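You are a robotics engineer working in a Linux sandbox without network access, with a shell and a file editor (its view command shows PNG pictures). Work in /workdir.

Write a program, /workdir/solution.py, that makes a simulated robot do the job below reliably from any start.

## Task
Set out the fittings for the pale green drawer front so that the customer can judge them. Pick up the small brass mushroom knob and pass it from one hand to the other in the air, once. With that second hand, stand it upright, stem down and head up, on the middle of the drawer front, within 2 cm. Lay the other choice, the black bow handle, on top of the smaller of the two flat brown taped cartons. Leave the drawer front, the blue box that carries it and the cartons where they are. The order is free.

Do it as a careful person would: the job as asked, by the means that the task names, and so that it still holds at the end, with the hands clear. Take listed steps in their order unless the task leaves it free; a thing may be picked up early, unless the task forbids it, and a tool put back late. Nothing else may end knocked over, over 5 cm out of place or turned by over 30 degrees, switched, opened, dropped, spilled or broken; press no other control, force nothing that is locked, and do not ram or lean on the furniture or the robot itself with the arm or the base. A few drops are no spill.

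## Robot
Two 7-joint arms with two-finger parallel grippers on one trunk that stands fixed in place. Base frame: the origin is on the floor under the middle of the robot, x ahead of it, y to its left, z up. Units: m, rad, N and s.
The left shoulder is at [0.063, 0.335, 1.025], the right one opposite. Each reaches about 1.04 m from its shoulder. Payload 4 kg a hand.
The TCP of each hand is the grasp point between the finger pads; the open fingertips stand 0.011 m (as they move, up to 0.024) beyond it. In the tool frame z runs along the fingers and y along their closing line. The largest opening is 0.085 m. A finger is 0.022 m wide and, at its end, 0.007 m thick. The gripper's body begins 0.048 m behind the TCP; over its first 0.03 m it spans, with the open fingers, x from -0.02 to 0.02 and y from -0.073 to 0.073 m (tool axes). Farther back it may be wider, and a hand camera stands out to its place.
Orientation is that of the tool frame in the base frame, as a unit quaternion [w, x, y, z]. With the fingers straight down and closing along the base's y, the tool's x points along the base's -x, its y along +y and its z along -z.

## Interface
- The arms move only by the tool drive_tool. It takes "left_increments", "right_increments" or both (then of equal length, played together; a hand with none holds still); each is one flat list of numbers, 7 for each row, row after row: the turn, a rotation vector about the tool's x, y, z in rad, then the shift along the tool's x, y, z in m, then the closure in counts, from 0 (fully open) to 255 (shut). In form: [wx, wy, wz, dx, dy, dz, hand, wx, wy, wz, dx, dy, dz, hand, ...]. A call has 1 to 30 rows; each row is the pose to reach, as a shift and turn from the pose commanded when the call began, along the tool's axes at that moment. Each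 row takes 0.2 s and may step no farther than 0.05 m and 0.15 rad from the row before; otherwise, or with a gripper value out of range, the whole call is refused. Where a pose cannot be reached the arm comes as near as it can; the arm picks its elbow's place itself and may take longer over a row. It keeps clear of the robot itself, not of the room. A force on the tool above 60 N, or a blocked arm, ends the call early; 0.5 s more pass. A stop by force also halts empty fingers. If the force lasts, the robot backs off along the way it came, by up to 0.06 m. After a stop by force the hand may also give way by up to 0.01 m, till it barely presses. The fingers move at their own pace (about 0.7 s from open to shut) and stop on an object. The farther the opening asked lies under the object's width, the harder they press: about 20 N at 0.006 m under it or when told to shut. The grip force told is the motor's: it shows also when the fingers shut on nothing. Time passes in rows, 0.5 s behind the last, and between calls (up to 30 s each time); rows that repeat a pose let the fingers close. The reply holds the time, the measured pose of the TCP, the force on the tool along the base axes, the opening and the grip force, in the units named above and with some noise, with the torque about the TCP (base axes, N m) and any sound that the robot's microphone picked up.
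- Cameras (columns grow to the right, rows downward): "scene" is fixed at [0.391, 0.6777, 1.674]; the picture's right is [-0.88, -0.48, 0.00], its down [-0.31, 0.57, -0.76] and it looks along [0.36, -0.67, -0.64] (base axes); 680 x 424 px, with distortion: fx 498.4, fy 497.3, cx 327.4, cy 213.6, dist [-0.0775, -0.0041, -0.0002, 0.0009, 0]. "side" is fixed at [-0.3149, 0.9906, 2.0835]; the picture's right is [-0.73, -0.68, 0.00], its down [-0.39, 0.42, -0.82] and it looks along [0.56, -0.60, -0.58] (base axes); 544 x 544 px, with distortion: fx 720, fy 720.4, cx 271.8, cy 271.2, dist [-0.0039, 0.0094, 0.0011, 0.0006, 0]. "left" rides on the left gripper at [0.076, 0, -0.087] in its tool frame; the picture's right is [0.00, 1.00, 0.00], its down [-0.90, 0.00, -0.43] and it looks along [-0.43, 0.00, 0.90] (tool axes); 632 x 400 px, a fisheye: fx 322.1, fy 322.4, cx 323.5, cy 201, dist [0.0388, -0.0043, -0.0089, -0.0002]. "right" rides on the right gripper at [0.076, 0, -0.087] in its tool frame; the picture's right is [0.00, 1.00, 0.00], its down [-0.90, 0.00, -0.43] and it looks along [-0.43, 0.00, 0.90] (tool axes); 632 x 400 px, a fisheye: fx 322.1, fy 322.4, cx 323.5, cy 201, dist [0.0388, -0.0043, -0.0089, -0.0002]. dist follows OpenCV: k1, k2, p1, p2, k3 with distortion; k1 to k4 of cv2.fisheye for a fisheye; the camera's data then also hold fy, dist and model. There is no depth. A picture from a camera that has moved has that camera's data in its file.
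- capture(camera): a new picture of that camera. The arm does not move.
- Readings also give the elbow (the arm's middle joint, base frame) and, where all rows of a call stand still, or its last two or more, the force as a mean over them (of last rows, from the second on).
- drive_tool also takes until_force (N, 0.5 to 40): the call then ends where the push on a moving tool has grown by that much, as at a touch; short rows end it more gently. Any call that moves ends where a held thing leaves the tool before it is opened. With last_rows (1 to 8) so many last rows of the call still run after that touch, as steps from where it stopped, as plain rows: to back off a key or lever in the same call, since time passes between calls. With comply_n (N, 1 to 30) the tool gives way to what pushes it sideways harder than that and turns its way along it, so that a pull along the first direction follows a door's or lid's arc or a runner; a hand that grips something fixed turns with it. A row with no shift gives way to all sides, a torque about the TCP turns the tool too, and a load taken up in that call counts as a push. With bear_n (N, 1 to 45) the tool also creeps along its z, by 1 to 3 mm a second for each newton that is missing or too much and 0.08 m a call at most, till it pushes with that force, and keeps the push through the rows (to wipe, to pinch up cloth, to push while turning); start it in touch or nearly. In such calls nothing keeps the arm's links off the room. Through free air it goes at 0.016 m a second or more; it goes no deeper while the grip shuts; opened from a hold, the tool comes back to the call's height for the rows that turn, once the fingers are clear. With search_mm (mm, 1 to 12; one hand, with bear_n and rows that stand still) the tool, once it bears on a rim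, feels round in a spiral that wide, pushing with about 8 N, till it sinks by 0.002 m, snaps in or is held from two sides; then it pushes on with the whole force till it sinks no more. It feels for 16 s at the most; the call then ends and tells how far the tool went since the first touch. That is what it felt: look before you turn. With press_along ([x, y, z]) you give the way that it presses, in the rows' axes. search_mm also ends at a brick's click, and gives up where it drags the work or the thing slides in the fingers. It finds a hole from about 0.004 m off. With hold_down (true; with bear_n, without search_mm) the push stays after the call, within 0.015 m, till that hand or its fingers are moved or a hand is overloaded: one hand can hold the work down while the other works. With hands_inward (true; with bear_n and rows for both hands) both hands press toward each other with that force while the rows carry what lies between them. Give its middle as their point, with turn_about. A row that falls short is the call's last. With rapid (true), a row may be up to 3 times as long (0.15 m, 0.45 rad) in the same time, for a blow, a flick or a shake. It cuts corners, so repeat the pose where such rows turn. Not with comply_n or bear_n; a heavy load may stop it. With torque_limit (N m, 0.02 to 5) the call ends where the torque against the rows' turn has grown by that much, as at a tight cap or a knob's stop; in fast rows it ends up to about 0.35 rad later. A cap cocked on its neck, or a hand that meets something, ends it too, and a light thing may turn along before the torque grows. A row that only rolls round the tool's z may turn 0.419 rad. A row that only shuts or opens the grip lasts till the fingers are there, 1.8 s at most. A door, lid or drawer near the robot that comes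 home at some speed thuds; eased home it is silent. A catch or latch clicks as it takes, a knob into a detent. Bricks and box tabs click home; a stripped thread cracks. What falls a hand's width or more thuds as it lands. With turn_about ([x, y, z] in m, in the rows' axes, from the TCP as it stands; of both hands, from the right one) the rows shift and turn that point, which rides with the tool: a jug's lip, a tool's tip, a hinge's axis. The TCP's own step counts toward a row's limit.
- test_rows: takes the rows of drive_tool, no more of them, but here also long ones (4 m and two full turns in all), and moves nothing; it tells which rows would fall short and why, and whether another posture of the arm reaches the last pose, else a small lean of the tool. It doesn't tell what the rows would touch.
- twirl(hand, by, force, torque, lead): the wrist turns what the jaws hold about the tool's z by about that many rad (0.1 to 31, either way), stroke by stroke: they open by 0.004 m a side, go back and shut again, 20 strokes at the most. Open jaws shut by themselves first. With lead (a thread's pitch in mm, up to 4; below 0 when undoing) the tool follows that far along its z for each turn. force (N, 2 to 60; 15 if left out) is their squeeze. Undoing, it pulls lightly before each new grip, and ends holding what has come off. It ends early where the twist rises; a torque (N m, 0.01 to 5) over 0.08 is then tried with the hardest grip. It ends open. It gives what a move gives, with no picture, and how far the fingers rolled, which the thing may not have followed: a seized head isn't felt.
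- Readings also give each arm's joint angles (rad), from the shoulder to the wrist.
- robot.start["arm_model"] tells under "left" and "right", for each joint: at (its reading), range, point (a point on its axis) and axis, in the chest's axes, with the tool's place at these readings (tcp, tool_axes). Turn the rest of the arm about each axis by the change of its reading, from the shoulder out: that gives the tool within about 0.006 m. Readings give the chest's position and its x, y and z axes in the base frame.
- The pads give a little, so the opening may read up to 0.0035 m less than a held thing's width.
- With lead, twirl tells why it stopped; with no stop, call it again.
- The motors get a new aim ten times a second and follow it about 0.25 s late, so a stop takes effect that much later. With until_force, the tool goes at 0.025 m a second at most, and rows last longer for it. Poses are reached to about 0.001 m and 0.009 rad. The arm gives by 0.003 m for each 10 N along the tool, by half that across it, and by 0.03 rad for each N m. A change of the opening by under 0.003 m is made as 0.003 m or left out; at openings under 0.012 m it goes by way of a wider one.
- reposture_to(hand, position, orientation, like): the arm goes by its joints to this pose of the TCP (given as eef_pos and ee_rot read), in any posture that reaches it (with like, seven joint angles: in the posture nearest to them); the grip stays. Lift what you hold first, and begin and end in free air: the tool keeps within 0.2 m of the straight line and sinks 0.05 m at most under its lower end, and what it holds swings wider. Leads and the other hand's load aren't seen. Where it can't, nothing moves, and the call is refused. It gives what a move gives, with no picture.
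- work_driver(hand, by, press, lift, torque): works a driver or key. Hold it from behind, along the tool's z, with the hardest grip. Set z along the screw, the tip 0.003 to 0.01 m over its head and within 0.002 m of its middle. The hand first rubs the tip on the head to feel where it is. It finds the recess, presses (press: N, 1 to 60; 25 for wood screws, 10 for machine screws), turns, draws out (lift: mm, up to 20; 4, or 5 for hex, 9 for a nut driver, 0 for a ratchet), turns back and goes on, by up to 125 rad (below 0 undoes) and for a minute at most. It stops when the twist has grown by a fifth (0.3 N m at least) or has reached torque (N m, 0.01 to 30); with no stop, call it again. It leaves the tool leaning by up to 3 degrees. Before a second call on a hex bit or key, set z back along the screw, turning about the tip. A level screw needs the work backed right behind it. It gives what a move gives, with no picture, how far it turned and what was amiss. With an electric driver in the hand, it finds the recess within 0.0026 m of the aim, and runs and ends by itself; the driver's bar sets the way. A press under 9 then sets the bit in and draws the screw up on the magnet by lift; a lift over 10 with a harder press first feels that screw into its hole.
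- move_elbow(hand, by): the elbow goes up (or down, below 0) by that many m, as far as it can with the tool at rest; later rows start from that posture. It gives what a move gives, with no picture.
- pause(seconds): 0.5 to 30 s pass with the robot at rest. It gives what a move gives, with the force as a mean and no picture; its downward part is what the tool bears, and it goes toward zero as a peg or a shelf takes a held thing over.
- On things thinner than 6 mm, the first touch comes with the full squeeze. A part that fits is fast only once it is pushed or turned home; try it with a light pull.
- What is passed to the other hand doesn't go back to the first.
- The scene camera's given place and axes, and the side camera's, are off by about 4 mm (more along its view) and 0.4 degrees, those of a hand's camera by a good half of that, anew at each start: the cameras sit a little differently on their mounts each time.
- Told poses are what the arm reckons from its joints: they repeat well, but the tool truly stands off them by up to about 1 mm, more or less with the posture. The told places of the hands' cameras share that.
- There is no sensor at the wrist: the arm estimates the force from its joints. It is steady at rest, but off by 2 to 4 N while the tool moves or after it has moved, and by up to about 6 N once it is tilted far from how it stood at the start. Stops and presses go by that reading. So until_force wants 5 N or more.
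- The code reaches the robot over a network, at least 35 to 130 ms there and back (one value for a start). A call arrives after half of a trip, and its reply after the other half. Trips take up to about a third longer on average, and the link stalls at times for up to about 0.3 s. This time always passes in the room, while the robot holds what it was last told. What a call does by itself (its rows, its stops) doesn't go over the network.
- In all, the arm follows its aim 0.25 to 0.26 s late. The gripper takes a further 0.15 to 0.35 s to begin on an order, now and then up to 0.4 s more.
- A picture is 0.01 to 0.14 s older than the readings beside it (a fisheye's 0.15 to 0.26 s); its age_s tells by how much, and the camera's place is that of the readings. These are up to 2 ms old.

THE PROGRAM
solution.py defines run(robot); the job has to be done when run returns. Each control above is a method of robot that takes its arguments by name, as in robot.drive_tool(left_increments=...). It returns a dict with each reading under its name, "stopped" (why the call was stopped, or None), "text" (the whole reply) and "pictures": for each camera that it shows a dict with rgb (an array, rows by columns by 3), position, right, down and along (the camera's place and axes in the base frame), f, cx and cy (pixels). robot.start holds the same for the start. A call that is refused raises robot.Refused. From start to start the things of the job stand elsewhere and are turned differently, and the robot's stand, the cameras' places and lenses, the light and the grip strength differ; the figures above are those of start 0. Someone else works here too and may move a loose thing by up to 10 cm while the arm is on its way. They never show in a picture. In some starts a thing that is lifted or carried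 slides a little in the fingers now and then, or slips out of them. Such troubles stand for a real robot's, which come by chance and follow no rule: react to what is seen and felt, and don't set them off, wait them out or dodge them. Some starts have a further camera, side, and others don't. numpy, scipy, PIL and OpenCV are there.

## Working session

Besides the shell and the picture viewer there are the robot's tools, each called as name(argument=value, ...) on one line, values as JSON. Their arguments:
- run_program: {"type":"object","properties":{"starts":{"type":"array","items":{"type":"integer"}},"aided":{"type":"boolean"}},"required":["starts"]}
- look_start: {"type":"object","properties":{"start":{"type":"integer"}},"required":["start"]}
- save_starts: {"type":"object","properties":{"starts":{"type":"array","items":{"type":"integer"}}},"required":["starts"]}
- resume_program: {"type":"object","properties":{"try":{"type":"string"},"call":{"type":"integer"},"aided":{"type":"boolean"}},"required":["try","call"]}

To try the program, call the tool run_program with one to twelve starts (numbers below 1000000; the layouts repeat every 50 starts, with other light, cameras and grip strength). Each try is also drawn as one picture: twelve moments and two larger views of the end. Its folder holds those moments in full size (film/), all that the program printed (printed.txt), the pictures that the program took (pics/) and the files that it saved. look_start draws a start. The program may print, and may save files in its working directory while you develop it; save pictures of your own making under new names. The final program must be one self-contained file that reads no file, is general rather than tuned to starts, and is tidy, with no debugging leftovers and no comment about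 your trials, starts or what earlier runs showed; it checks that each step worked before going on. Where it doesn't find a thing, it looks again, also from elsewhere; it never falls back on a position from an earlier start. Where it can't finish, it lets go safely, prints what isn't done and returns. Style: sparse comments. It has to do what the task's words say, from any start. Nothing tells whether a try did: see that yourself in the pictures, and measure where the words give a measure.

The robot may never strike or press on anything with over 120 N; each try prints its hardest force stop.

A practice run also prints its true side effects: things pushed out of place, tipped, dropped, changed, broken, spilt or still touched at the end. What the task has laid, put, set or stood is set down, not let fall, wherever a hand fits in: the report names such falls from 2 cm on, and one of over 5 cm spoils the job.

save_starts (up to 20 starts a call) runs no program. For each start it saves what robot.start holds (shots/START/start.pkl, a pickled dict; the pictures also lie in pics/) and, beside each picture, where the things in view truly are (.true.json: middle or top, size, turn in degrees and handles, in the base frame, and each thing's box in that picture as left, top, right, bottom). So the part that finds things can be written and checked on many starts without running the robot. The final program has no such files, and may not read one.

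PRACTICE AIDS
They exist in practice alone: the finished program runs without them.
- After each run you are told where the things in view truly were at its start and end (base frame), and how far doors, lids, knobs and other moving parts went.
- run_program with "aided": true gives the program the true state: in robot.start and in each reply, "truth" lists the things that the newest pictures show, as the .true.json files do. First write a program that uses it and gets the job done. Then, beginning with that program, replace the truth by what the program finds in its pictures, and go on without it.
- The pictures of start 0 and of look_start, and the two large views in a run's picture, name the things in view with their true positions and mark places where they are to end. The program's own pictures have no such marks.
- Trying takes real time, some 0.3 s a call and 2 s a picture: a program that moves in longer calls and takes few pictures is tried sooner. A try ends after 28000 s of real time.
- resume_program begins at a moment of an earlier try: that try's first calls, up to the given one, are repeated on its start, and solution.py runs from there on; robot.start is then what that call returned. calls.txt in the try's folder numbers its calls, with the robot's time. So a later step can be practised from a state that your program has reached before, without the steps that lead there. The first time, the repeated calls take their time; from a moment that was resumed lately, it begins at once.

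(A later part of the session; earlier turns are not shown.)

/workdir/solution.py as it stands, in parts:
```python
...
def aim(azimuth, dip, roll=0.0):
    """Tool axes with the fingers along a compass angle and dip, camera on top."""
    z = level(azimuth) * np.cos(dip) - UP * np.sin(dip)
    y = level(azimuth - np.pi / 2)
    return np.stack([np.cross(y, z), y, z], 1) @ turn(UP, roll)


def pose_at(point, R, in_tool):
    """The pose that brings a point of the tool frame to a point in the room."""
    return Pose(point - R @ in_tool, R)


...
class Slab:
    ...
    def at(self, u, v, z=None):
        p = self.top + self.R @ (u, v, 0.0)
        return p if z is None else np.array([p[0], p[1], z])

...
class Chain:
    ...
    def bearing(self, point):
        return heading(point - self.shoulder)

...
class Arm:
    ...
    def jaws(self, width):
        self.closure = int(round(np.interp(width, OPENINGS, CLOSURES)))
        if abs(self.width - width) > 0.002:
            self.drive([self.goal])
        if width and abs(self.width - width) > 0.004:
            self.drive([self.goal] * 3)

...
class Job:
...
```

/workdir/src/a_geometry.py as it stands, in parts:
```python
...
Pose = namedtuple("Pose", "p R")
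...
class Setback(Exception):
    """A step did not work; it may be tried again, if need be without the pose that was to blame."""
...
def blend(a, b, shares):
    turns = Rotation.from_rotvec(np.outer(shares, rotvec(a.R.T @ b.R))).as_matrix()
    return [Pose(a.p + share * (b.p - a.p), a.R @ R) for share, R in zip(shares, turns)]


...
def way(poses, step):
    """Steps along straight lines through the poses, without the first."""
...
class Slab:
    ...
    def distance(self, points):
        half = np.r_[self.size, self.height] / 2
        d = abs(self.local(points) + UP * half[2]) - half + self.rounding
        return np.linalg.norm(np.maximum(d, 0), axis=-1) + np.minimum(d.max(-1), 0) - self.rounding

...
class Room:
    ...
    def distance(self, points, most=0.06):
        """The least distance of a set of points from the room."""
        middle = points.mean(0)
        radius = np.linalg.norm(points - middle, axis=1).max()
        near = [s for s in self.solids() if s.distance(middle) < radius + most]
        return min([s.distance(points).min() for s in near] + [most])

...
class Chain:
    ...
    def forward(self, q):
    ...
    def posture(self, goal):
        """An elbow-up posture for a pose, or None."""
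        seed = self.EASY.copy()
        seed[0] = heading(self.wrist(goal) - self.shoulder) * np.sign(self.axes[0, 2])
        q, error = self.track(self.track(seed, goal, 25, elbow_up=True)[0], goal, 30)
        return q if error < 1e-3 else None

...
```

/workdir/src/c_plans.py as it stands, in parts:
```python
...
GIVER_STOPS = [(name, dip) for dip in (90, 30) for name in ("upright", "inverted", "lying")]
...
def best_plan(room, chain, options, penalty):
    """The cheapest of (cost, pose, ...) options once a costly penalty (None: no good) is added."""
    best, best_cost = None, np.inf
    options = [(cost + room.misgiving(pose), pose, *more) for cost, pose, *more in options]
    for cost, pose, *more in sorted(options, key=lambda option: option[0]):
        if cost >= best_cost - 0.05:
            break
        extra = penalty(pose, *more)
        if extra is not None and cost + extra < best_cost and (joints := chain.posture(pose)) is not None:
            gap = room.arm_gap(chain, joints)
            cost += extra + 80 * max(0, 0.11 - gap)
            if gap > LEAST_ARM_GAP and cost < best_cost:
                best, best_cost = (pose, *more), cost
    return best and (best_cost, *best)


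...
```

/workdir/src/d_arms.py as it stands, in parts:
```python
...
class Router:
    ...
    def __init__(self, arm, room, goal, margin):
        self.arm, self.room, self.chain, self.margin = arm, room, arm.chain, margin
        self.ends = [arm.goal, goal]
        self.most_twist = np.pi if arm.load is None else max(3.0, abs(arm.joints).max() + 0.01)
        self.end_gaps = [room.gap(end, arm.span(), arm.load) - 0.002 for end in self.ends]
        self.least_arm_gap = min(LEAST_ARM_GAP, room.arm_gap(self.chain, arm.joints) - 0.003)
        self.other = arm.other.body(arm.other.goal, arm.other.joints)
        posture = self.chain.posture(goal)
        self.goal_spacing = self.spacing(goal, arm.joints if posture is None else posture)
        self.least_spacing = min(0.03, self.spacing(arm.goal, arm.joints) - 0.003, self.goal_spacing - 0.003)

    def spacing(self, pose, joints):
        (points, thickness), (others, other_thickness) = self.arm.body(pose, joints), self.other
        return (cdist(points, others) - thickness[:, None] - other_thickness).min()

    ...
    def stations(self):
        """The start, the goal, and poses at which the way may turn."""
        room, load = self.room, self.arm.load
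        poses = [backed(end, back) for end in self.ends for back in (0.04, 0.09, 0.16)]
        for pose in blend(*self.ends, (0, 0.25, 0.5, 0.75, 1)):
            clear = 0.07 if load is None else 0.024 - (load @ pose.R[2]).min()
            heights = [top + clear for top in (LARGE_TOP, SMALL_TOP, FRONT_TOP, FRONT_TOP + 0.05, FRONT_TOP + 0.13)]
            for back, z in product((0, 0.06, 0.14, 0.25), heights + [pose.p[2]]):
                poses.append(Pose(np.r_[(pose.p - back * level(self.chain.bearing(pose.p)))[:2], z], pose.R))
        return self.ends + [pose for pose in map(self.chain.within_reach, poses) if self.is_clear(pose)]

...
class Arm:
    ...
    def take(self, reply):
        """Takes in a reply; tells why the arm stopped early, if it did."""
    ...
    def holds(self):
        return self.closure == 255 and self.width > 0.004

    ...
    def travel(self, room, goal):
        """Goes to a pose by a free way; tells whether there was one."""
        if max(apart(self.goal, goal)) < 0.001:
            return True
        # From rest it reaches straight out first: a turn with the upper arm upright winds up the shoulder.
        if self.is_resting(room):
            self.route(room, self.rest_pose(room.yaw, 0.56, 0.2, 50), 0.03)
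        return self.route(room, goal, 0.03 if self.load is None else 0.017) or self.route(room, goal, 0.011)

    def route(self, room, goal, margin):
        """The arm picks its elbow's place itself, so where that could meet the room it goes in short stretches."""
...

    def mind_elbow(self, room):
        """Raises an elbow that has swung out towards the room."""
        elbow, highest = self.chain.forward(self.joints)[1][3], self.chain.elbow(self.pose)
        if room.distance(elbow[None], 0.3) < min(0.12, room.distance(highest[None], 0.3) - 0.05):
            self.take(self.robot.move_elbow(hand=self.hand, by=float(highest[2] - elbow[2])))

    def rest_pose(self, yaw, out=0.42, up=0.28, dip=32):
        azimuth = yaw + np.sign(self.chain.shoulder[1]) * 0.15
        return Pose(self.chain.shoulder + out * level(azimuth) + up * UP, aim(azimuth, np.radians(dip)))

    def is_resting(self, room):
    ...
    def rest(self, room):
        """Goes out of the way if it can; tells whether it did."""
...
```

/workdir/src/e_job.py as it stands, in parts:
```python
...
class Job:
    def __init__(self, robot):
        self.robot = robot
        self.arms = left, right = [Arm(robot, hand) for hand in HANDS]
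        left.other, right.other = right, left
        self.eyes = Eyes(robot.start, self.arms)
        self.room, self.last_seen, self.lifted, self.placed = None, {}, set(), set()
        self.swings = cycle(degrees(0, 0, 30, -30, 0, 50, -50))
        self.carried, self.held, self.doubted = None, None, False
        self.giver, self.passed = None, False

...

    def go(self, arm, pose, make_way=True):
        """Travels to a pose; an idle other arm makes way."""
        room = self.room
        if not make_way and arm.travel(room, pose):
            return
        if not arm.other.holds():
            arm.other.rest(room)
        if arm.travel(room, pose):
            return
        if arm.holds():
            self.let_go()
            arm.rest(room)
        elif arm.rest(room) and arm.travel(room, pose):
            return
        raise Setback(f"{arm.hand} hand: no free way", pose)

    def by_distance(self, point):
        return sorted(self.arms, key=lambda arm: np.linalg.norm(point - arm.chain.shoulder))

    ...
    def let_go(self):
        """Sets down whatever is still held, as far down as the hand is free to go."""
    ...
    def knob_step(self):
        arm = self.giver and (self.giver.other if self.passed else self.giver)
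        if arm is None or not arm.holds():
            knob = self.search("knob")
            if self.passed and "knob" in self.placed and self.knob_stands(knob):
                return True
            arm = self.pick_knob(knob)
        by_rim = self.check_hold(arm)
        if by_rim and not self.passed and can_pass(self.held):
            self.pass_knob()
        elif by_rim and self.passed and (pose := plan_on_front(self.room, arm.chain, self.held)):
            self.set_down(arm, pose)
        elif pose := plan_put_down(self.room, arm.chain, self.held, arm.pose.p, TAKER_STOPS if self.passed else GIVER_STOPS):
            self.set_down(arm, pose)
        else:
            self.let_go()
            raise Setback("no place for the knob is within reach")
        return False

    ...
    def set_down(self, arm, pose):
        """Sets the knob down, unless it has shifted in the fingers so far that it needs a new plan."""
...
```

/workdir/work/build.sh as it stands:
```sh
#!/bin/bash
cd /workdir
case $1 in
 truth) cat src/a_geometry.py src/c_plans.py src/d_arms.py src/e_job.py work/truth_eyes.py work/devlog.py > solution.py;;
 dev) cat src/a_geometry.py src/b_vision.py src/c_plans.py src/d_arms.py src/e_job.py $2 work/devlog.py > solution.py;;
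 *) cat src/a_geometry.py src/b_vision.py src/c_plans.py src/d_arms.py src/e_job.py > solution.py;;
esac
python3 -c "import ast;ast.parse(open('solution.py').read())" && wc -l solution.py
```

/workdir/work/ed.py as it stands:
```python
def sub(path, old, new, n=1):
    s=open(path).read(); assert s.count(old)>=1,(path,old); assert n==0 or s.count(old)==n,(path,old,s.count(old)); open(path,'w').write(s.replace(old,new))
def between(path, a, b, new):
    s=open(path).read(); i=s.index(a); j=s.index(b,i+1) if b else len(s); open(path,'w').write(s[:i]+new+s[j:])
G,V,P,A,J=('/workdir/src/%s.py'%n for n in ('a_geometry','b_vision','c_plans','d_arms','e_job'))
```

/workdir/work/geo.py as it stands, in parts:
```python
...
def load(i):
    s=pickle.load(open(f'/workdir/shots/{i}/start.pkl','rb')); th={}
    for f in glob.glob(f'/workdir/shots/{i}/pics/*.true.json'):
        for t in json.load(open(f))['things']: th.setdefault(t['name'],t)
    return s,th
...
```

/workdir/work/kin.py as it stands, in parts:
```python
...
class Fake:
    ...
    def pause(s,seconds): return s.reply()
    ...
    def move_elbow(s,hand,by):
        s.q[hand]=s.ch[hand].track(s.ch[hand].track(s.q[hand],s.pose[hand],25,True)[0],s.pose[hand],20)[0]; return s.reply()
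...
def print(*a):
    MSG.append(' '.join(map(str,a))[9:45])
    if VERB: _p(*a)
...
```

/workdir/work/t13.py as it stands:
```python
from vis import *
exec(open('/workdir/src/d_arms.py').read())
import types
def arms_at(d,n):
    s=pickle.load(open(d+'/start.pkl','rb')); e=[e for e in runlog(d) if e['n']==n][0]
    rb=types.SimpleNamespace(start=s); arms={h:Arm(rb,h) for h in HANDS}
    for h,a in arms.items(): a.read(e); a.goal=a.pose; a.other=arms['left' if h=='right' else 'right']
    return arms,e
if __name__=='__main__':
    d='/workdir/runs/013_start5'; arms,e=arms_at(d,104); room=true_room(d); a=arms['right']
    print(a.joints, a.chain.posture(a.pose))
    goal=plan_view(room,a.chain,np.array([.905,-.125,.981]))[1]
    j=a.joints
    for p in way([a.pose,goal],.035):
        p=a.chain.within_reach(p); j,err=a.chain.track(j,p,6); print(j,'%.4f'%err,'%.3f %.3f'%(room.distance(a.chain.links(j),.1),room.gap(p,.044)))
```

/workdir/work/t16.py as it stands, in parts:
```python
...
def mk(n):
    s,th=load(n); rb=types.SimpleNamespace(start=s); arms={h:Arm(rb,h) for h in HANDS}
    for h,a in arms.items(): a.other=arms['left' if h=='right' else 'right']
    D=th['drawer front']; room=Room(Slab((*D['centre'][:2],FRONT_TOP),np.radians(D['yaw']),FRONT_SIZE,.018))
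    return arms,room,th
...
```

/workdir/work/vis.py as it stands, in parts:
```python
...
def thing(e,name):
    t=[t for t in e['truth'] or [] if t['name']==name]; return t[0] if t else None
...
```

```bash
cd /workdir/work; cat > e42.py <<'E'
from ed import *
sub(A,'''        posture = self.chain.posture(goal)
        self.goal_spacing = self.spacing(goal, arm.joints if posture is None else posture)
''','''        self.posture = arm.joints if (posture := self.chain.posture(goal)) is None else posture
        self.goal_spacing = self.spacing(goal, self.posture)
''')
sub(A,'''        for pose in blend(*self.ends, (0, 0.25, 0.5, 0.75, 1)):
''','''        shares = np.linspace(0, 1, 5)
        direct = blend(*self.ends, shares)
        # The hand may have to turn the long way round, as it would if the joints went straight to their goal.
        turned = [self.chain.forward(q)[0].R for q in np.linspace(self.arm.joints, self.posture, 5)]
        for pose in direct + [Pose(p, other) for (p, R), other in zip(direct[1:-1], turned[1:-1]) if np.trace(R.T @ other) < 2.5]:
''')
sub(A,'''        shares = np.linspace(0, 1, 5)
        direct = blend(*self.ends, shares)
''','''        direct = blend(*self.ends, np.linspace(0, 1, 5))
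''')
sub(P,'''            cost += extra + 80 * max(0, 0.11 - gap)
''','''            cost += extra + 80 * max(0, 0.11 - gap) + 5 * max(0, abs(joints[::2]).max() - 1.8)
''')
sub(J,'''TAKER_STOPS if self.passed else GIVER_STOPS):
            self.set_down(arm, pose)
''','''TAKER_STOPS if self.passed else GIVER_STOPS):
            self.set_down(arm, pose)
            if self.held.axis @ pose.R[2] < 0.9:
                self.room.failed.append(pose)
''')
E
python3 e42.py; python3 -c "
from t16 import *
arms,room,th=mk(3); print(arms['left'].chain.low,arms['left'].chain.high)"; export OMP_NUM_THREADS=1; (python3 kin.py giver 17 18 v > o1.txt 2>&1; python3 kin.py giver 6 7 v >> o1.txt 2>&1 ) & (for s in 110 112 115; do python3 kin.py taker $s $((s+1)) v; done > o2.txt 2>&1); wait; cat o1.txt o2.txt | grep -v "0.017 from\|0.03 from" | cut -c1-250 | head -70
```

```text
[-3.054 -2.199 -3.054  0.035 -3.054 -2.042 -3.054] [3.054 2.199 3.054 2.531 3.054 2.042 3.054]
   left grips az  30 dip 24 roll  0 [0.001 0.    0.014] [0.676 0.    0.737] [ 0.9  1.1  0.   0.8  1.1  1.3 -1.8]
   NO ROUTE left 0.011 from [ 0.705 -0.067  1.014] az  30 dip 25 roll  0 [ 0.9  1.1  0.   0.8  1.1  1.4 -1.8] to [ 0.488 -0.223  0.909] az -72 dip 26 roll  0 [ 0.545  0.809 -0.217  1.845  0.781 -0.63  -0.25 ] spacing 0.297 gaps [0.01  0.021] t6.7
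   NO ROUTE left 0.011 from [ 0.705 -0.067  1.014] az  30 dip 25 roll  0 [ 0.9  1.1  0.   0.8  1.1  1.4 -1.8] to [ 0.488 -0.223  0.909] az -72 dip 26 roll  0 [ 0.545  0.809 -0.217  1.845  0.781 -0.63  -0.25 ] spacing 0.297 gaps [0.01  0.021] t6.5
   landed, fall 0.053 [-0.106 -0.07  -0.132] [ 0.757 -0.58   0.301]
Setback: left hand: no free way
   left grips az  -7 dip 19 roll  0 [0.002 0.    0.016] [0.643 0.    0.766] [ 0.8  0.8  0.   1.7  2.3  0.8 -2.7]
   landed, fall -0.001 [-0.33  -0.266 -0.182] [-0.048 -0.953  0.301]
   left grips az -92 dip 80 roll  0 [ 0.    -0.     0.011] [ 0.991  0.    -0.131] [ 0.9  1.   0.3  0.7 -0.4  1.3  0.9]
   landed, fall -0.001 [-0.33  -0.26  -0.175] [0. 0. 1.]
   left grips az -52 dip 89 roll  0 [0.    0.    0.011] [ 0. -0. -1.] [ 0.9  1.2 -0.3  0.2  0.3  1.7 -0. ]
   NO ROUTE right 0.011 from [ 0.616 -0.418  1.225] az  -8 dip 49 roll  0 [ 0.3  0.1  0.5  1.4 -0.1  0.9  0.1] to [ 0.711 -0.016  1.156] az  42 dip 22 roll 47 [ 0.531  0.398  0.116  1.769  0.108 -0.334  0.734] spacing -0.056 gaps [0.058 0.046] t0.0
   right grips az  42 dip 22 roll 47 [0.004 0.    0.013] [ 0.97  -0.    -0.242] [ 0.8  0.6  0.6  1.5  0.6 -0.4  0. ]
   landed, fall -0.001 [-0.007 -0.003  0.022] [0. 0. 1.]
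17 L17 OK   under [-0.087 -0.08  -0.077] ly30 P picks 5 slips 0 calls 86 gap 4.2 arm 106  t40 ['left hand: no free way']
   left grips az  11 dip 24 roll  0 [-0.009  0.     0.02 ] [-0.906 -0.     0.423] [ 0.9  0.9  0.   1.1  1.3  0.9 -1.9]
   landed, fall -0.001 [-0.125  0.154 -0.143] [-0. -0. -1.]
   left grips az -13 dip 90 roll  0 [ 0.   -0.    0.02] [ 0. -0.  1.] [ 0.1  1.  -0.6  0.7  0.5  1.5 -0.2]
   right grips az -98 dip122 roll-72 [ 0.003 -0.     0.013] [ 0.97  -0.    -0.242] [-0.1  0.8 -1.   1.5 -0.8 -0.5 -0.4]
   landed, fall -0.001 [-0.007 -0.003  0.022] [0. 0. 1.]
6 L6 OK   under [-0.06  -0.108 -0.088] inv P picks 3 slips 0 calls 49 gap 5.5 arm 134  t8 []
   right grips az  29 dip 34 roll  0 [-0.009 -0.     0.021] [-0.819 -0.     0.574] [ 0.4  0.8 -0.2  1.   0.3  0.4 -0.2]
   landed, fall -0.000 [-0.295 -0.284 -0.182] [-0.73  -0.614  0.301]
   right grips az-139 dip 99 roll  0 [-0.    -0.     0.011] [ 0.887 -0.    -0.462] [ 0.3  0.5  0.1  1.8 -0.2  0.7 -2.5]
   landed, fall -0.001 [-0.007 -0.004  0.022] [0. 0. 1.]
110 L10 OK   front [-0.003  0.018  0.004] inv P picks 2 slips 0 calls 38 gap 6.2 arm 113  t6 []
   right grips az  94 dip 24 roll  0 [ 0.002 -0.     0.017] [ 0.581 -0.613  0.535] [ 0.5  1.2 -0.5  0.2 -0.5  1.2  1.2]
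   landed, fall 0.001 [-0.226 -0.28  -0.182] [0.851 0.431 0.301]
   NO ROUTE right 0.011 from [ 0.544 -0.     0.966] az  26 dip 90 roll  0 [ 0.1  1.1 -1.5  1.  -2.  -1.7  2.4] to [ 0.478 -0.397  1.305] az  -8 dip 32 roll  0 [-0.163 -0.362  0.01   1.772 -0.025  0.72   0.034] spacing 0.525 gaps [0.048 0.058] t5.6
   right grips az  26 dip 90 roll  0 [0.    0.    0.011] [ 0.954  0.    -0.301] [ 0.1  1.2 -1.4  1.2 -2.  -1.6  2.4]
   landed, fall -0.001 [-0.006 -0.005  0.022] [0. 0. 1.]
   NO ROUTE right 0.011 from [0.717 0.213 1.113] az  52 dip 17 roll  0 [ 0.   1.2 -1.5  1.2 -1.2 -0.5  2.4] to [ 0.478 -0.397  1.305] az  -8 dip 32 roll  0 [-0.163 -0.362  0.01   1.772 -0.025  0.72   0.034] spacing 0.525 gaps [0.032 0.058] t6.6
   NO ROUTE left 0.011 from [0.61  0.418 1.225] az   8 dip 50 roll  0 [-0.2  0.1  0.   1.4 -0.   0.9  0. ] to [0.64  0.217 1.177] az  25 dip 43 roll  0 [ 0.569  0.284  0.088  1.416  0.73   1.019 -1.191] spacing -0.002 gaps [0.058 0.058] t0.0
   NO ROUTE left 0.011 from [0.61  0.418 1.225] az   8 dip 50 roll  0 [-0.2  0.1  0.   1.4 -0.   0.9  0. ] to [0.64  0.217 1.177] az  25 dip 43 roll  0 [ 0.569  0.284  0.088  1.416  0.73   1.019 -1.191] spacing -0.002 gaps [0.058 0.058] t0.0
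Setback: left hand: no free way
   NO ROUTE right 0.011 from [0.717 0.213 1.113] az  52 dip 17 roll  0 [ 0.   1.2 -1.5  1.2 -1.2 -0.5  2.4] to [ 0.478 -0.397  1.305] az  -8 dip 32 roll  0 [-0.163 -0.362  0.01   1.772 -0.025  0.72   0.034] spacing 0.579 gaps [0.032 0.058] t6.4
   NO ROUTE right 0.011 from [0.717 0.213 1.113] az  52 dip 17 roll  0 [ 0.   1.2 -1.5  1.2 -1.2 -0.5  2.4] to [ 0.478 -0.397  1.305] az  -8 dip 32 roll  0 [-0.163 -0.362  0.01   1.772 -0.025  0.72   0.034] spacing 0.451 gaps [0.032 0.058] t6.7
   NO ROUTE right 0.011 from [0.717 0.213 1.113] az  52 dip 17 roll  0 [ 0.   1.2 -1.5  1.2 -1.2 -0.5  2.4] to [ 0.478 -0.397  1.305] az  -8 dip 32 roll  0 [-0.163 -0.362  0.01   1.772 -0.025  0.72   0.034] spacing 0.451 gaps [0.032 0.058] t6.7
   NO ROUTE right 0.011 from [0.717 0.213 1.113] az  52 dip 17 roll  0 [ 0.   1.2 -1.5  1.2 -1.2 -0.5  2.4] to [ 0.478 -0.397  1.305] az  -8 dip 32 roll  0 [-0.163 -0.362  0.01   1.772 -0.025  0.72   0.034] spacing 0.451 gaps [0.032 0.058] t6.7
112 L12 FAIL front [-0.006 -0.005  0.022] up P picks 2 slips 0 calls 36 gap 6.0 arm 164  t84 ['left hand: no free way']
   right grips az  21 dip 24 roll  0 [-0.001 -0.     0.011] [-0.036 -0.613 -0.789] [ 0.8  1.2 -0.1  0.6  1.1  0.5 -1.2]
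   landed, fall 0.001 [-0.054 -0.363 -0.182] [-0.954 -0.009  0.301]
   right grips az-179 dip 89 roll  0 [-0.     0.     0.011] [ 0.954 -0.    -0.301] [ 0.3  1.   0.6  0.8 -0.5  1.5 -3. ]
   landed, fall -0.001 [-0.007 -0.004  0.022] [0. 0. 1.]
115 L15 OK   left [ 0.018  0.228 -0.077] ly161 P picks 2 slips 0 calls 41 gap 6.0 arm 112  t7 []
```

```bash
cd /workdir/work; cat > e43.py <<'E'
from ed import *
sub(A,'''        return self.route(room, goal, 0.03 if self.load is None else 0.017) or self.route(room, goal, 0.011)
''','''        if self.route(room, goal, 0.03 if self.load is None else 0.017):
            return True
        self.raise_elbow(lambda elbow, highest: elbow[2] < highest[2] - 0.06)
        return self.route(room, goal, 0.011)
''')
between(A,'''    def mind_elbow(self, room):''','''    def rest_pose(''','''    def mind_elbow(self, room):
        """Raises an elbow that has swung out towards the room."""
        self.raise_elbow(lambda elbow, highest: room.distance(elbow[None], 0.3) < min(0.12, room.distance(highest[None], 0.3) - 0.05))

    def raise_elbow(self, is_due):
        elbow, highest = self.chain.forward(self.joints)[1][3], self.chain.elbow(self.pose)
        if is_due(elbow, highest):
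            self.take(self.robot.move_elbow(hand=self.hand, by=float(highest[2] - elbow[2])))

''')
between(J,'''    def go(self, arm, pose''','''    def by_distance(''','''    def go(self, arm, pose, make_way=True):
        """Travels to a pose; an idle other arm makes way."""
        room = self.room
        if not make_way and arm.travel(room, pose):
            return
        if not arm.other.holds():
            arm.other.rest(room)
        if arm.travel(room, pose) or not arm.holds() and arm.rest(room) and arm.travel(room, pose):
            return
        self.dead_ends += arm.holds()
        if self.dead_ends < 3:
            raise Setback(f"{arm.hand} hand: no free way", pose)
        self.let_go()
        arm.rest(room)
        self.dead_ends, room.failed = 0, []
        raise Setback(f"{arm.hand} hand: no free way with this grip")

''')
sub(J,'''self.carried, self.held, self.doubted = None, None, False''','''self.carried, self.held, self.doubted, self.dead_ends = None, None, False, 0''')
E
python3 e43.py; export OMP_NUM_THREADS=1; (python3 kin.py giver 17 18 v > o1.txt 2>&1 ) & (for s in 112; do python3 kin.py taker $s $((s+1)) v; done > o2.txt 2>&1); wait; cat o1.txt o2.txt | grep -v "0.017 from\|0.03 from" | cut -c1-250 | head -70; (timeout 520 python3 kin.py slip 200 250 > o1.txt 2>&1 &  timeout 520 python3 kin.py slip 250 300 > o2.txt 2>&1; wait); cat o1.txt o2.txt | wc -l; cat o1.txt o2.txt | grep -v "OK .* gap [0-9].*\[\]$" | cut -c1-220
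```

```text
   left grips az  30 dip 24 roll  0 [0.001 0.    0.014] [0.676 0.    0.737] [ 0.9  1.1  0.   0.8  1.1  1.3 -1.8]
   NO ROUTE left 0.011 from [ 0.705 -0.067  1.014] az  30 dip 25 roll  0 [ 0.9  1.1  0.   0.8  1.1  1.4 -1.8] to [ 0.488 -0.223  0.909] az -72 dip 26 roll  0 [ 0.545  0.809 -0.217  1.845  0.781 -0.63  -0.25 ] spacing 0.297 gaps [0.01  0.021] t6.1
   NO ROUTE left 0.011 from [ 0.705 -0.067  1.014] az  30 dip 25 roll  0 [ 0.9  1.1  0.   0.8  1.1  1.4 -1.8] to [ 0.488 -0.223  0.909] az -72 dip 26 roll  0 [ 0.545  0.809 -0.217  1.845  0.781 -0.63  -0.25 ] spacing 0.297 gaps [0.01  0.021] t6.0
Setback: left hand: no free way
   landed, fall -0.001 [-0.325 -0.263 -0.182] [ 0.801 -0.518  0.301]
   left grips az -32 dip 80 roll  0 [0.    0.    0.011] [ 0.991 -0.    -0.131] [ 0.9  1.  -0.2  0.8  0.3  1.2 -0.5]
   landed, fall -0.001 [-0.33  -0.26  -0.175] [0. 0. 1.]
   left grips az -52 dip 89 roll  0 [0.    0.    0.011] [ 0.  0. -1.] [ 1.   1.2  0.6  0.2 -0.5  1.7  0.1]
   NO ROUTE right 0.011 from [ 0.616 -0.418  1.225] az  -8 dip 50 roll  0 [ 0.   0.1  0.2  1.4 -0.1  0.9  0.1] to [ 0.711 -0.016  1.156] az  42 dip 22 roll 47 [ 0.531  0.398  0.116  1.769  0.108 -0.334  0.734] spacing -0.052 gaps [0.058 0.046] t0.0
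   right grips az  42 dip 22 roll 47 [0.004 0.    0.013] [ 0.97  -0.    -0.242] [ 1.   0.7  0.9  1.5  0.8 -0.5 -0.4]
   landed, fall -0.001 [-0.007 -0.003  0.022] [0. 0. 1.]
17 L17 OK   under [-0.087 -0.08  -0.077] ly30 P picks 4 slips 0 calls 64 gap 5.5 arm 64  t38 ['left hand: no free way']
   right grips az  94 dip 24 roll  0 [ 0.002 -0.     0.017] [ 0.581 -0.613  0.535] [ 0.5  1.2 -0.5  0.2 -0.5  1.2  1.2]
   landed, fall 0.001 [-0.226 -0.28  -0.182] [0.851 0.431 0.301]
   right grips az  26 dip 90 roll  0 [ 0.    -0.     0.011] [ 0.954 -0.    -0.301] [ 0.5  0.8 -0.2  1.2  0.2  1.2 -0.3]
   landed, fall -0.001 [-0.006 -0.005  0.022] [0. 0. 1.]
112 L12 OK   front [-0.131  0.042  0.015] ly134 P picks 2 slips 0 calls 41 gap 6.0 arm 161  t11 []
100
224 L24 OK    [ 0.15   0.083 -0.07 ] up P picks 4 slips 1 calls 61 gap -6.6 arm 94 ['pick_knob', 'pick', 'reach', 'touch'] t19 []
274 L24 OK    [ 0.15   0.083 -0.07 ] up P picks 3 slips 0 calls 46 gap -6.6 arm 94 ['pick_knob', 'pick', 'reach', 'touch'] t14 []
```

```bash
cd /workdir/work; cat o1.txt o2.txt | awk '{for(i=1;i<=NF;i++) if($i=="slips") s+=$(i+1)} END{print s/NR}'; sed -i "s/F=Fake(n,rng,.012 if/F=Fake(n,rng,float(os.environ.get('SLIP',.03)) if/" kin.py; export OMP_NUM_THREADS=1; (timeout 560 python3 kin.py slip 300 400 > o1.txt 2>&1 &  timeout 560 python3 kin.py hslip 400 500 > o2.txt 2>&1; wait); wc -l o1.txt o2.txt; cat o1.txt o2.txt | grep -v "OK .* gap [0-9].*\[\]$" | cut -c1-220
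```

```text
0.72
   37 o1.txt
   87 o2.txt
  124 total
324 L24 OK    [ 0.15   0.083 -0.07 ] up P picks 7 slips 3 calls 94 gap -6.6 arm 94 ['pick_knob', 'pick', 'reach', 'touch'] t20 []
```

```bash
cd /workdir/work; export OMP_NUM_THREADS=1; (timeout 1150 python3 kin.py giver 20 120 > o1.txt 2>&1 &  timeout 1150 python3 kin.py taker 120 220 > o2.txt 2>&1; wait); wc -l o1.txt o2.txt; cat o1.txt o2.txt | grep -v "OK .* gap [0-9].*\[\]$" | cut -c1-220
```

```text
Still running in the background as job /tmp/bash_jobs.1000/32b6134d9f45 (pid 7883).
```

```bash
cat /tmp/bash_jobs.1000/32b6134d9f45/stdout /tmp/bash_jobs.1000/32b6134d9f45/stderr; cd /workdir; wc -l src/*.py
```

```text
  100 o1.txt
  100 o2.txt
  200 total
29 L29 FAIL left [ 0.068  0.121 -0.077] ly8  picks 0 slips 0 calls 24 gap 30.9 arm 109  t67 ['the knob is out of reach']
67 L17 OK   under [-0.085 -0.039 -0.077] ly-97 P picks 3 slips 0 calls 55 gap 5.3 arm 91  t41 ['left hand: no free way']
71 L21 OK   end [ 0.131  0.325 -0.132] ly-165 P picks 3 slips 0 calls 49 gap -0.6 arm 109 ['pick_knob', 'pick', 'reach', 'touch'] t12 []
123 L23 FAIL front [0.113 0.002 0.004] inv P picks 0 slips 0 calls 25 gap 54.0 arm 122  t7 ['the knob is out of reach']
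125 L25 FAIL left [ 0.107  0.141 -0.07 ] up P picks 0 slips 0 calls 25 gap 32.0 arm 140  t9 ['the knob is out of reach']
129 L29 FAIL oven [-0.322  0.174 -0.31 ] inv P picks 25 slips 0 calls 233 gap 6.0 arm 198  t51 ['no place for the knob is within reac']
132 L32 FAIL left [-0.038  0.297 -0.077] ly-135 P picks 0 slips 0 calls 25 gap 44.7 arm 210  t8 ['the knob is out of reach']
140 L40 FAIL left [ 0.013  0.203 -0.07 ] up P picks 0 slips 0 calls 187 gap 40.6 arm 133  t363 ['right hand: no free way']
141 L41 FAIL left [ 0.063  0.127 -0.088] inv P picks 0 slips 0 calls 25 gap 30.1 arm 183  t14 ['the knob is out of reach']
142 L42 OK   left [-0.034  0.217 -0.077] ly-103 P picks 2 slips 0 calls 35 gap -8.0 arm 98 ['pick_knob', 'pick', 'reach', 'touch'] t5 []
148 L48 FAIL oven [-0.244  0.33  -0.299] ly-83 P picks 0 slips 0 calls 25 gap 46.4 arm 181  t8 ['the knob is out of reach']
149 L49 FAIL front [0.131 0.031 0.022] up P picks 0 slips 0 calls 25 gap 58.1 arm 113  t8 ['the knob is out of reach']
154 L4 FAIL left [ 0.124  0.178 -0.07 ] up P picks 0 slips 0 calls 25 gap 37.9 arm 191  t9 ['the knob is out of reach']
159 L9 FAIL left [ 0.024  0.181 -0.077] ly105 P picks 0 slips 0 calls 25 gap 35.1 arm 153  t9 ['the knob is out of reach']
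166 L16 FAIL left [-0.006  0.291 -0.077] ly92 P picks 0 slips 0 calls 25 gap 50.6 arm 168  t8 ['the knob is out of reach']
182 L32 FAIL left [ 0.103  0.265 -0.077] ly2 P picks 0 slips 0 calls 25 gap 48.8 arm 201  t8 ['the knob is out of reach']
199 L49 FAIL ledge [-0.154  0.355 -0.132] ly-128 P picks 0 slips 0 calls 25 gap 60.0 arm 228  t8 ['the knob is out of reach']
200 L0 FAIL left [ 0.022  0.19  -0.077] ly149 P picks 0 slips 0 calls 25 gap 31.7 arm 182  t8 ['the knob is out of reach']
212 L12 OK   under [-0.058  0.119 -0.077] ly24 P picks 2 slips 0 calls 35 gap -6.2 arm 162 ['pick_knob', 'pick', 'line', 'follow'] t4 []
215 L15 OK   right [ 0.091 -0.116 -0.077] ly135 P picks 2 slips 0 calls 33 gap -0.3 arm 112 ['pick_knob', 'pick', 'reach', 'touch'] t4 []
216 L16 FAIL left [-0.002  0.177 -0.077] ly51 P picks 0 slips 0 calls 25 gap 32.7 arm 146  t7 ['the knob is out of reach']
217 L17 FAIL left [ 0.145  0.256 -0.077] ly142 P picks 0 slips 0 calls 25 gap 55.8 arm 186  t7 ['the knob is out of reach']
  440 src/a_geometry.py
  414 src/b_vision.py
  337 src/c_plans.py
  250 src/d_arms.py
  373 src/e_job.py
 1814 total
```

```bash
cd /workdir/work; python3 - <<'E'
from geo import load
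starts=[3,4,6,7,9,10,11,13,15,18,20,22]
T={tuple(load(n)[1]['brass knob']['centre'][:2]):i for i,n in enumerate(starts)}
open('drop_knob.py','w').write('''

# DEV: drops the knob once at an awkward place; the handle is left alone
_DROPS = [(-0.095, 0.27, 1.01), (-0.13, 0.25, 1.02), (-0.115, 0.15, 1.03), (-0.16, 0.2, 0.99), (-0.12, 0.1, 1.05), (-0.06, 0.125, 1.08),
          (-0.05, 0.075, 1.12), (-0.1, 0.05, 1.13), (-0.085, 0.305, 1.02), (-0.14, 0.33, 1.0), (-0.21, 0.2, 0.96), (-0.105, 0.2, 1.04)]
_PICK = %r
_POST = False
_carry = Job.carry
def _drop_once(self, arm, pose, **k):
    if getattr(self, "dropped", False) or self.passed != _POST: return _carry(self, arm, pose, **k)
    n = _PICK[min(_PICK, key=lambda k: np.hypot(k[0] - self.first[0], k[1] - self.first[1]))]
    self.dropped = True; print("DROP", n, _DROPS[n])
    R = pose.R if _POST else aim(arm.chain.bearing(self.room.front.at(*_DROPS[n])), np.radians(20 + 14 * (n %% 6)), 0.3 * (n %% 3 - 1))
    _carry(self, arm, pose_at(self.room.front.at(*_DROPS[n]), R, self.held.head))
    arm.jaws(0.044); self.robot.pause(seconds=1.5)
    raise Setback("dropped on purpose")
Job.carry = _drop_once
_note = Job.note
def _n(self, name, thing):
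    if name == "knob" and not hasattr(self, "first"): self.first = thing[0]
    _note(self, name, thing)
Job.note = _n
Job.handle_step = lambda self: True
'''%T)
print(T)
E
./build.sh dev work/drop_knob.py
```

```text
{(0.892, 0.28): 0, (0.902, 0.366): 1, (0.958, 0.152): 2, (0.763, 0.422): 3, (0.855, 0.34): 4, (0.765, 0.249): 5, (0.946, 0.454): 6, (0.784, 0.285): 7, (0.796, 0.333): 8, (0.839, 0.24): 9, (0.93, 0.357): 10, (0.805, 0.34): 11}
1915 solution.py
```

run_program(starts=[3,4,6,7,9,10,11,13,15,18,20,22], aided=true)

```text
start 3: the program ran to its end; ended at 203 s after 105 calls; force stops 0; side effects: none; picture: runs/022_start3/film.png
truly, at the start (base frame, m): brass knob middle [0.892, 0.28, 0.988], turned 12.0 degrees; drawer front middle [0.82, 0.13, 1.058], turned 0.0 degrees; bow handle middle [0.765, -0.482, 0.876], turned 148.0 degrees; runner kit carton middle [0.858, 0.147, 0.947], turned -90.0 degrees
truly, at the end (base frame, m): brass knob middle [0.81, 0.125, 1.08], turned -175.0 degrees; drawer front middle [0.82, 0.13, 1.058], turned 0.0 degrees; bow handle middle [0.765, -0.482, 0.876], turned 148.0 degrees; runner kit carton middle [0.858, 0.147, 0.947], turned -90.0 degrees
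truly, parts that move: lunch box lid turns from 0 (shut) to 105 (open) degrees: -0 at the start, -0 to -0 on the way, -0 at the end; oven mode dial turns from 0 (shut) to 120 (open) degrees: 0 at the start, 0 to 0 on the way, 0 at the end; hood filter flap turns from 0 (shut) to 70 (open) degrees: 0 at the start, 0 to 0 on the way, 0 at the end; oven temperature dial turns from 0 (shut) to 270 (open) degrees: 0 at the start, 0 to 0 on the way, 0 at the end
['DROP 0 (-0.095, 0.27, 1.01)', 'Setback: dropped on purpose', 'Setback: left hand: stopped in row 11 (left hand): the he', 'Done.']

start 4: the program ran to its end; ended at 191 s after 85 calls; force stops 0; side effects: none; picture: runs/022_start4/film.png
truly, at the start (base frame, m): brass knob middle [0.902, 0.366, 0.988], turned 143.0 degrees; drawer front middle [0.87, 0.18, 1.058], turned 0.0 degrees; bow handle middle [0.646, -0.671, 0.876], turned 147.0 degrees; runner kit carton middle [0.908, 0.197, 0.947], turned -90.0 degrees
truly, at the end (base frame, m): brass knob middle [0.859, 0.168, 1.08], turned 126.0 degrees; drawer front middle [0.866, 0.173, 1.058], turned 1.0 degrees; bow handle middle [0.646, -0.671, 0.876], turned 147.0 degrees; runner kit carton middle [0.908, 0.197, 0.947], turned -90.0 degrees
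truly, parts that move: lunch box lid turns from 0 (shut) to 105 (open) degrees: -0 at the start, -0 to -0 on the way, -0 at the end; oven mode dial turns from 0 (shut) to 120 (open) degrees: 0 at the start, 0 to 0 on the way, 0 at the end; oven temperature dial turns from 0 (shut) to 270 (open) degrees: 0 at the start, 0 to 0 on the way, 0 at the end; hood filter flap turns from 0 (shut) to 70 (open) degrees: 0 at the start, 0 to 0 on the way, 0 at the end
['DROP 1 (-0.13, 0.25, 1.02)', 'Setback: dropped on purpose', 'Done.']

start 6: the program ran to its end; ended at 125 s after 63 calls; force stops 0; side effects: none; picture: runs/022_start6/film.png
truly, at the start (base frame, m): brass knob middle [0.958, 0.152, 0.988], turned 91.0 degrees; drawer front middle [0.82, 0.03, 1.058], turned 0.0 degrees; bow handle middle [0.576, -0.727, 0.876], turned 30.0 degrees; runner kit carton middle [0.858, 0.047, 0.947], turned -90.0 degrees
truly, at the end (base frame, m): brass knob middle [0.814, 0.028, 1.08], turned 81.0 degrees; drawer front middle [0.82, 0.03, 1.058], turned 0.0 degrees; bow handle middle [0.576, -0.727, 0.876], turned 30.0 degrees; runner kit carton middle [0.858, 0.047, 0.947], turned -90.0 degrees
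truly, parts that move: lunch box lid turns from 0 (shut) to 105 (open) degrees: -0 at the start, -0 to -0 on the way, -0 at the end; oven mode dial turns from 0 (shut) to 120 (open) degrees: 0 at the start, 0 to 0 on the way, 0 at the end
['DROP 2 (-0.115, 0.15, 1.03)', 'Setback: dropped on purpose', 'Done.']

start 7: the program ran to its end; ended at 2153 s after 1045 calls; force stops 0; side effects: front knob tipped; front knob was dropped, not set down; brass knob was let fall 20 cm into its place; picture: runs/022_start7/film.png
truly, at the start (base frame, m): brass knob middle [0.763, 0.422, 0.988], turned 9.0 degrees; drawer front middle [0.82, 0.18, 1.058], turned 0.0 degrees; bow handle middle [0.639, -0.359, 0.876], turned -175.0 degrees; runner kit carton middle [0.858, 0.197, 0.947], turned -90.0 degrees
truly, at the end (base frame, m): drawer front middle [0.82, 0.18, 1.058], turned 0.0 degrees; bow handle middle [0.639, -0.359, 0.876], turned -175.0 degrees; runner kit carton middle [0.858, 0.197, 0.947], turned -90.0 degrees
truly, parts that move: lunch box lid turns from 0 (shut) to 105 (open) degrees: -0 at the start, -0 to -0 on the way, -0 at the end; oven mode dial turns from 0 (shut) to 120 (open) degrees: 0 at the start, 0 to 0 on the way, 0 at the end; oven temperature dial turns from 0 (shut) to 270 (open) degrees: 0 at the start, 0 to 0 on the way, 0 at the end
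['Setback: the knob was not found', 'Setback: the knob was not found', 'Setback: the knob was not found', 'Setback: the knob was not found', 'Setback: the knob was not found', 'Setback: the knob was not found', 'Setback: the knob was not found', 'Setback: the knob was not found', 'Setback: the knob was not found', 'Setback: the knob was not found', 'Setback: the knob was not found', 'Not done: the knob was not passed and stood on the drawer']

start 9: the program ran to its end; ended at 166 s after 91 calls; force stops 0; side effects: none; picture: runs/022_start9/film.png
truly, at the start (base frame, m): brass knob middle [0.855, 0.34, 0.988], turned 82.0 degrees; drawer front middle [0.82, 0.13, 1.058], turned 0.0 degrees; bow handle middle [0.746, -0.507, 0.876], turned 51.0 degrees; runner kit carton middle [0.858, 0.147, 0.947], turned -90.0 degrees
truly, at the end (base frame, m): brass knob middle [0.811, 0.127, 1.08], turned 28.0 degrees; drawer front middle [0.82, 0.13, 1.058], turned 0.0 degrees; bow handle middle [0.746, -0.507, 0.876], turned 51.0 degrees; runner kit carton middle [0.858, 0.147, 0.947], turned -90.0 degrees
truly, parts that move: lunch box lid turns from 0 (shut) to 105 (open) degrees: -0 at the start, -0 to -0 on the way, -0 at the end; oven mode dial turns from 0 (shut) to 120 (open) degrees: 0 at the start, 0 to 0 on the way, 0 at the end
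['DROP 4 (-0.12, 0.1, 1.05)', 'Setback: left hand: stopped in row 5 (left hand): the hel', 'Setback: the knob is not where it was', 'Done.']

start 10: the program ran to its end; ended at 153 s after 83 calls; force stops 0; side effects: none; picture: runs/022_start10/film.png
truly, at the start (base frame, m): brass knob middle [0.765, 0.249, 0.988], turned -41.0 degrees; drawer front middle [0.82, 0.08, 1.058], turned 0.0 degrees; bow handle middle [0.687, -0.489, 0.876], turned -136.0 degrees; runner kit carton middle [0.858, 0.097, 0.947], turned -90.0 degrees
truly, at the end (base frame, m): brass knob middle [0.812, 0.08, 1.08], turned -68.0 degrees; drawer front middle [0.82, 0.08, 1.058], turned 0.0 degrees; bow handle middle [0.687, -0.489, 0.876], turned -136.0 degrees; runner kit carton middle [0.858, 0.097, 0.947], turned -90.0 degrees
truly, parts that move: lunch box lid turns from 0 (shut) to 105 (open) degrees: -0 at the start, -0 to -0 on the way, -0 at the end; oven mode dial turns from 0 (shut) to 120 (open) degrees: 0 at the start, 0 to 0 on the way, 0 at the end; oven temperature dial turns from 0 (shut) to 270 (open) degrees: 0 at the start, 0 to 0 on the way, 0 at the end
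['DROP 5 (-0.06, 0.125, 1.08)', 'Setback: dropped on purpose', 'Done.']

start 11: the program ran to its end; ended at 208 s after 104 calls; force stops 0; side effects: none; picture: runs/022_start11/film.png
truly, at the start (base frame, m): brass knob middle [0.946, 0.454, 0.988], turned -177.0 degrees; drawer front middle [0.82, 0.23, 1.058], turned 0.0 degrees; bow handle middle [0.646, -0.505, 0.876], turned 151.0 degrees; runner kit carton middle [0.858, 0.247, 0.947], turned -90.0 degrees
truly, at the end (base frame, m): brass knob middle [0.813, 0.224, 1.08], turned 68.0 degrees; drawer front middle [0.82, 0.23, 1.058], turned 0.0 degrees; bow handle middle [0.646, -0.505, 0.876], turned 151.0 degrees; runner kit carton middle [0.858, 0.247, 0.947], turned -89.0 degrees
truly, parts that move: lunch box lid turns from 0 (shut) to 105 (open) degrees: -0 at the start, -0 to -0 on the way, -0 at the end; oven temperature dial turns from 0 (shut) to 270 (open) degrees: 0 at the start, 0 to 0 on the way, 0 at the end
['DROP 6 (-0.05, 0.075, 1.12)', 'Setback: dropped on purpose', 'Done.']

start 13: the program ran to its end; ended at 198 s after 100 calls; force stops 0; side effects: none; picture: runs/022_start13/film.png
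truly, at the start (base frame, m): brass knob middle [0.784, 0.285, 0.988], turned 6.0 degrees; drawer front middle [0.82, 0.08, 1.058], turned 0.0 degrees; bow handle middle [0.676, -0.547, 0.876], turned 72.0 degrees; runner kit carton middle [0.858, 0.097, 0.947], turned -90.0 degrees
truly, at the end (base frame, m): brass knob middle [0.814, 0.076, 1.08], turned -57.0 degrees; drawer front middle [0.82, 0.08, 1.058], turned 0.0 degrees; bow handle middle [0.676, -0.547, 0.876], turned 72.0 degrees; runner kit carton middle [0.858, 0.097, 0.947], turned -90.0 degrees
truly, parts that move: lunch box lid turns from 0 (shut) to 105 (open) degrees: -0 at the start, -0 to -0 on the way, -0 at the end; oven temperature dial turns from 0 (shut) to 270 (open) degrees: 0 at the start, 0 to 0 on the way, 0 at the end
['DROP 7 (-0.1, 0.05, 1.13)', 'Setback: dropped on purpose', 'Done.']

start 15: the program ran to its end; ended at 124 s after 67 calls; force stops 0; side effects: none; picture: runs/022_start15/film.png
truly, at the start (base frame, m): brass knob middle [0.796, 0.333, 0.988], turned -171.0 degrees; drawer front middle [0.77, 0.08, 1.058], turned 0.0 degrees; bow handle middle [0.693, -0.642, 0.876], turned 6.0 degrees; runner kit carton middle [0.808, 0.097, 0.947], turned -90.0 degrees
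truly, at the end (base frame, m): brass knob middle [0.763, 0.076, 1.08], turned 91.0 degrees; drawer front middle [0.77, 0.08, 1.058], turned 0.0 degrees; bow handle middle [0.693, -0.642, 0.876], turned 6.0 degrees; runner kit carton middle [0.808, 0.097, 0.947], turned -90.0 degrees
truly, parts that move: lunch box lid turns from 0 (shut) to 105 (open) degrees: -0 at the start, -0 to -0 on the way, -0 at the end; oven mode dial turns from 0 (shut) to 120 (open) degrees: 0 at the start, 0 to 0 on the way, 0 at the end; hood filter flap turns from 0 (shut) to 70 (open) degrees: 0 at the start, 0 to 0 on the way, 0 at the end
['DROP 8 (-0.085, 0.305, 1.02)', 'Setback: dropped on purpose', 'Setback: the knob is not where it was', 'Done.']

start 18: the program ran to its end; ended at 130 s after 64 calls; force stops 0; side effects: none; picture: runs/022_start18/film.png
truly, at the start (base frame, m): brass knob middle [0.839, 0.24, 0.988], turned 100.0 degrees; drawer front middle [0.87, 0.08, 1.058], turned 0.0 degrees; bow handle middle [0.616, -0.609, 0.876], turned 112.0 degrees; runner kit carton middle [0.908, 0.097, 0.947], turned -90.0 degrees
truly, at the end (base frame, m): brass knob middle [0.864, 0.075, 1.08], turned 148.0 degrees; drawer front middle [0.87, 0.08, 1.058], turned 0.0 degrees; bow handle middle [0.616, -0.609, 0.876], turned 112.0 degrees; runner kit carton middle [0.908, 0.097, 0.947], turned -90.0 degrees
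truly, parts that move: lunch box lid turns from 0 (shut) to 105 (open) degrees: -0 at the start, -0 to -0 on the way, -0 at the end; oven mode dial turns from 0 (shut) to 120 (open) degrees: 0 at the start, 0 to 0 on the way, 0 at the end; hood filter flap turns from 0 (shut) to 70 (open) degrees: 0 at the start, 0 to 0 on the way, 0 at the end
['DROP 9 (-0.14, 0.33, 1.0)', 'Setback: dropped on purpose', 'Done.']

start 20: the program ran to its end; ended at 302 s after 159 calls; force stops 0; side effects: none; picture: runs/022_start20/film.png
truly, at the start (base frame, m): brass knob middle [0.93, 0.357, 0.988], turned 110.0 degrees; drawer front middle [0.82, 0.18, 1.058], turned 0.0 degrees; bow handle middle [0.489, -0.602, 0.876], turned 68.0 degrees; runner kit carton middle [0.858, 0.197, 0.947], turned -90.0 degrees
truly, at the end (base frame, m): brass knob middle [0.812, 0.174, 1.08], turned -19.0 degrees; drawer front middle [0.82, 0.18, 1.058], turned 0.0 degrees; bow handle middle [0.489, -0.602, 0.876], turned 68.0 degrees; runner kit carton middle [0.858, 0.197, 0.947], turned -90.0 degrees
truly, parts that move: lunch box lid turns from 0 (shut) to 105 (open) degrees: -0 at the start, -0 to -0 on the way, -0 at the end; oven mode dial turns from 0 (shut) to 120 (open) degrees: 0 at the start, 0 to 0 on the way, 0 at the end; oven temperature dial turns from 0 (shut) to 270 (open) degrees: 0 at the start, 0 to 0 on the way, 0 at the end; hood filter flap turns from 0 (shut) to 70 (open) degrees: 0 at the start, 0 to 0 on the way, 0 at the end
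['Setback: the knob has moved', 'Setback: the knob has moved', 'Setback: the knob has moved', 'Setback: the knob has moved', 'Setback: the knob has moved', 'Setback: the knob has moved', 'Setback: the knob has moved', 'Setback: the knob has moved', 'Setback: the knob has moved', 'Setback: the knob has moved', 'Setback: the knob has moved', 'Done.']

start 22: the program ran to its end; ended at 192 s after 104 calls; force stops 0; side effects: none; picture: runs/022_start22/film.png
truly, at the start (base frame, m): brass knob middle [0.805, 0.34, 0.988], turned 105.0 degrees; drawer front middle [0.82, 0.18, 1.058], turned 0.0 degrees; bow handle middle [0.914, -0.366, 0.876], turned -156.0 degrees; runner kit carton middle [0.858, 0.197, 0.947], turned -90.0 degrees
truly, at the end (base frame, m): brass knob middle [0.812, 0.173, 1.08], turned -155.0 degrees; drawer front middle [0.821, 0.179, 1.058], turned 1.0 degrees; bow handle middle [0.914, -0.366, 0.876], turned -156.0 degrees; runner kit carton middle [0.858, 0.197, 0.947], turned -90.0 degrees
truly, parts that move: lunch box lid turns from 0 (shut) to 105 (open) degrees: -0 at the start, -0 to -0 on the way, -0 at the end; oven mode dial turns from 0 (shut) to 120 (open) degrees: 0 at the start, 0 to 0 on the way, 0 at the end; oven temperature dial turns from 0 (shut) to 270 (open) degrees: 0 at the start, 0 to 0 on the way, 0 at the end
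['DROP 11 (-0.105, 0.2, 1.04)', 'Setback: dropped on purpose', 'Done.']
```

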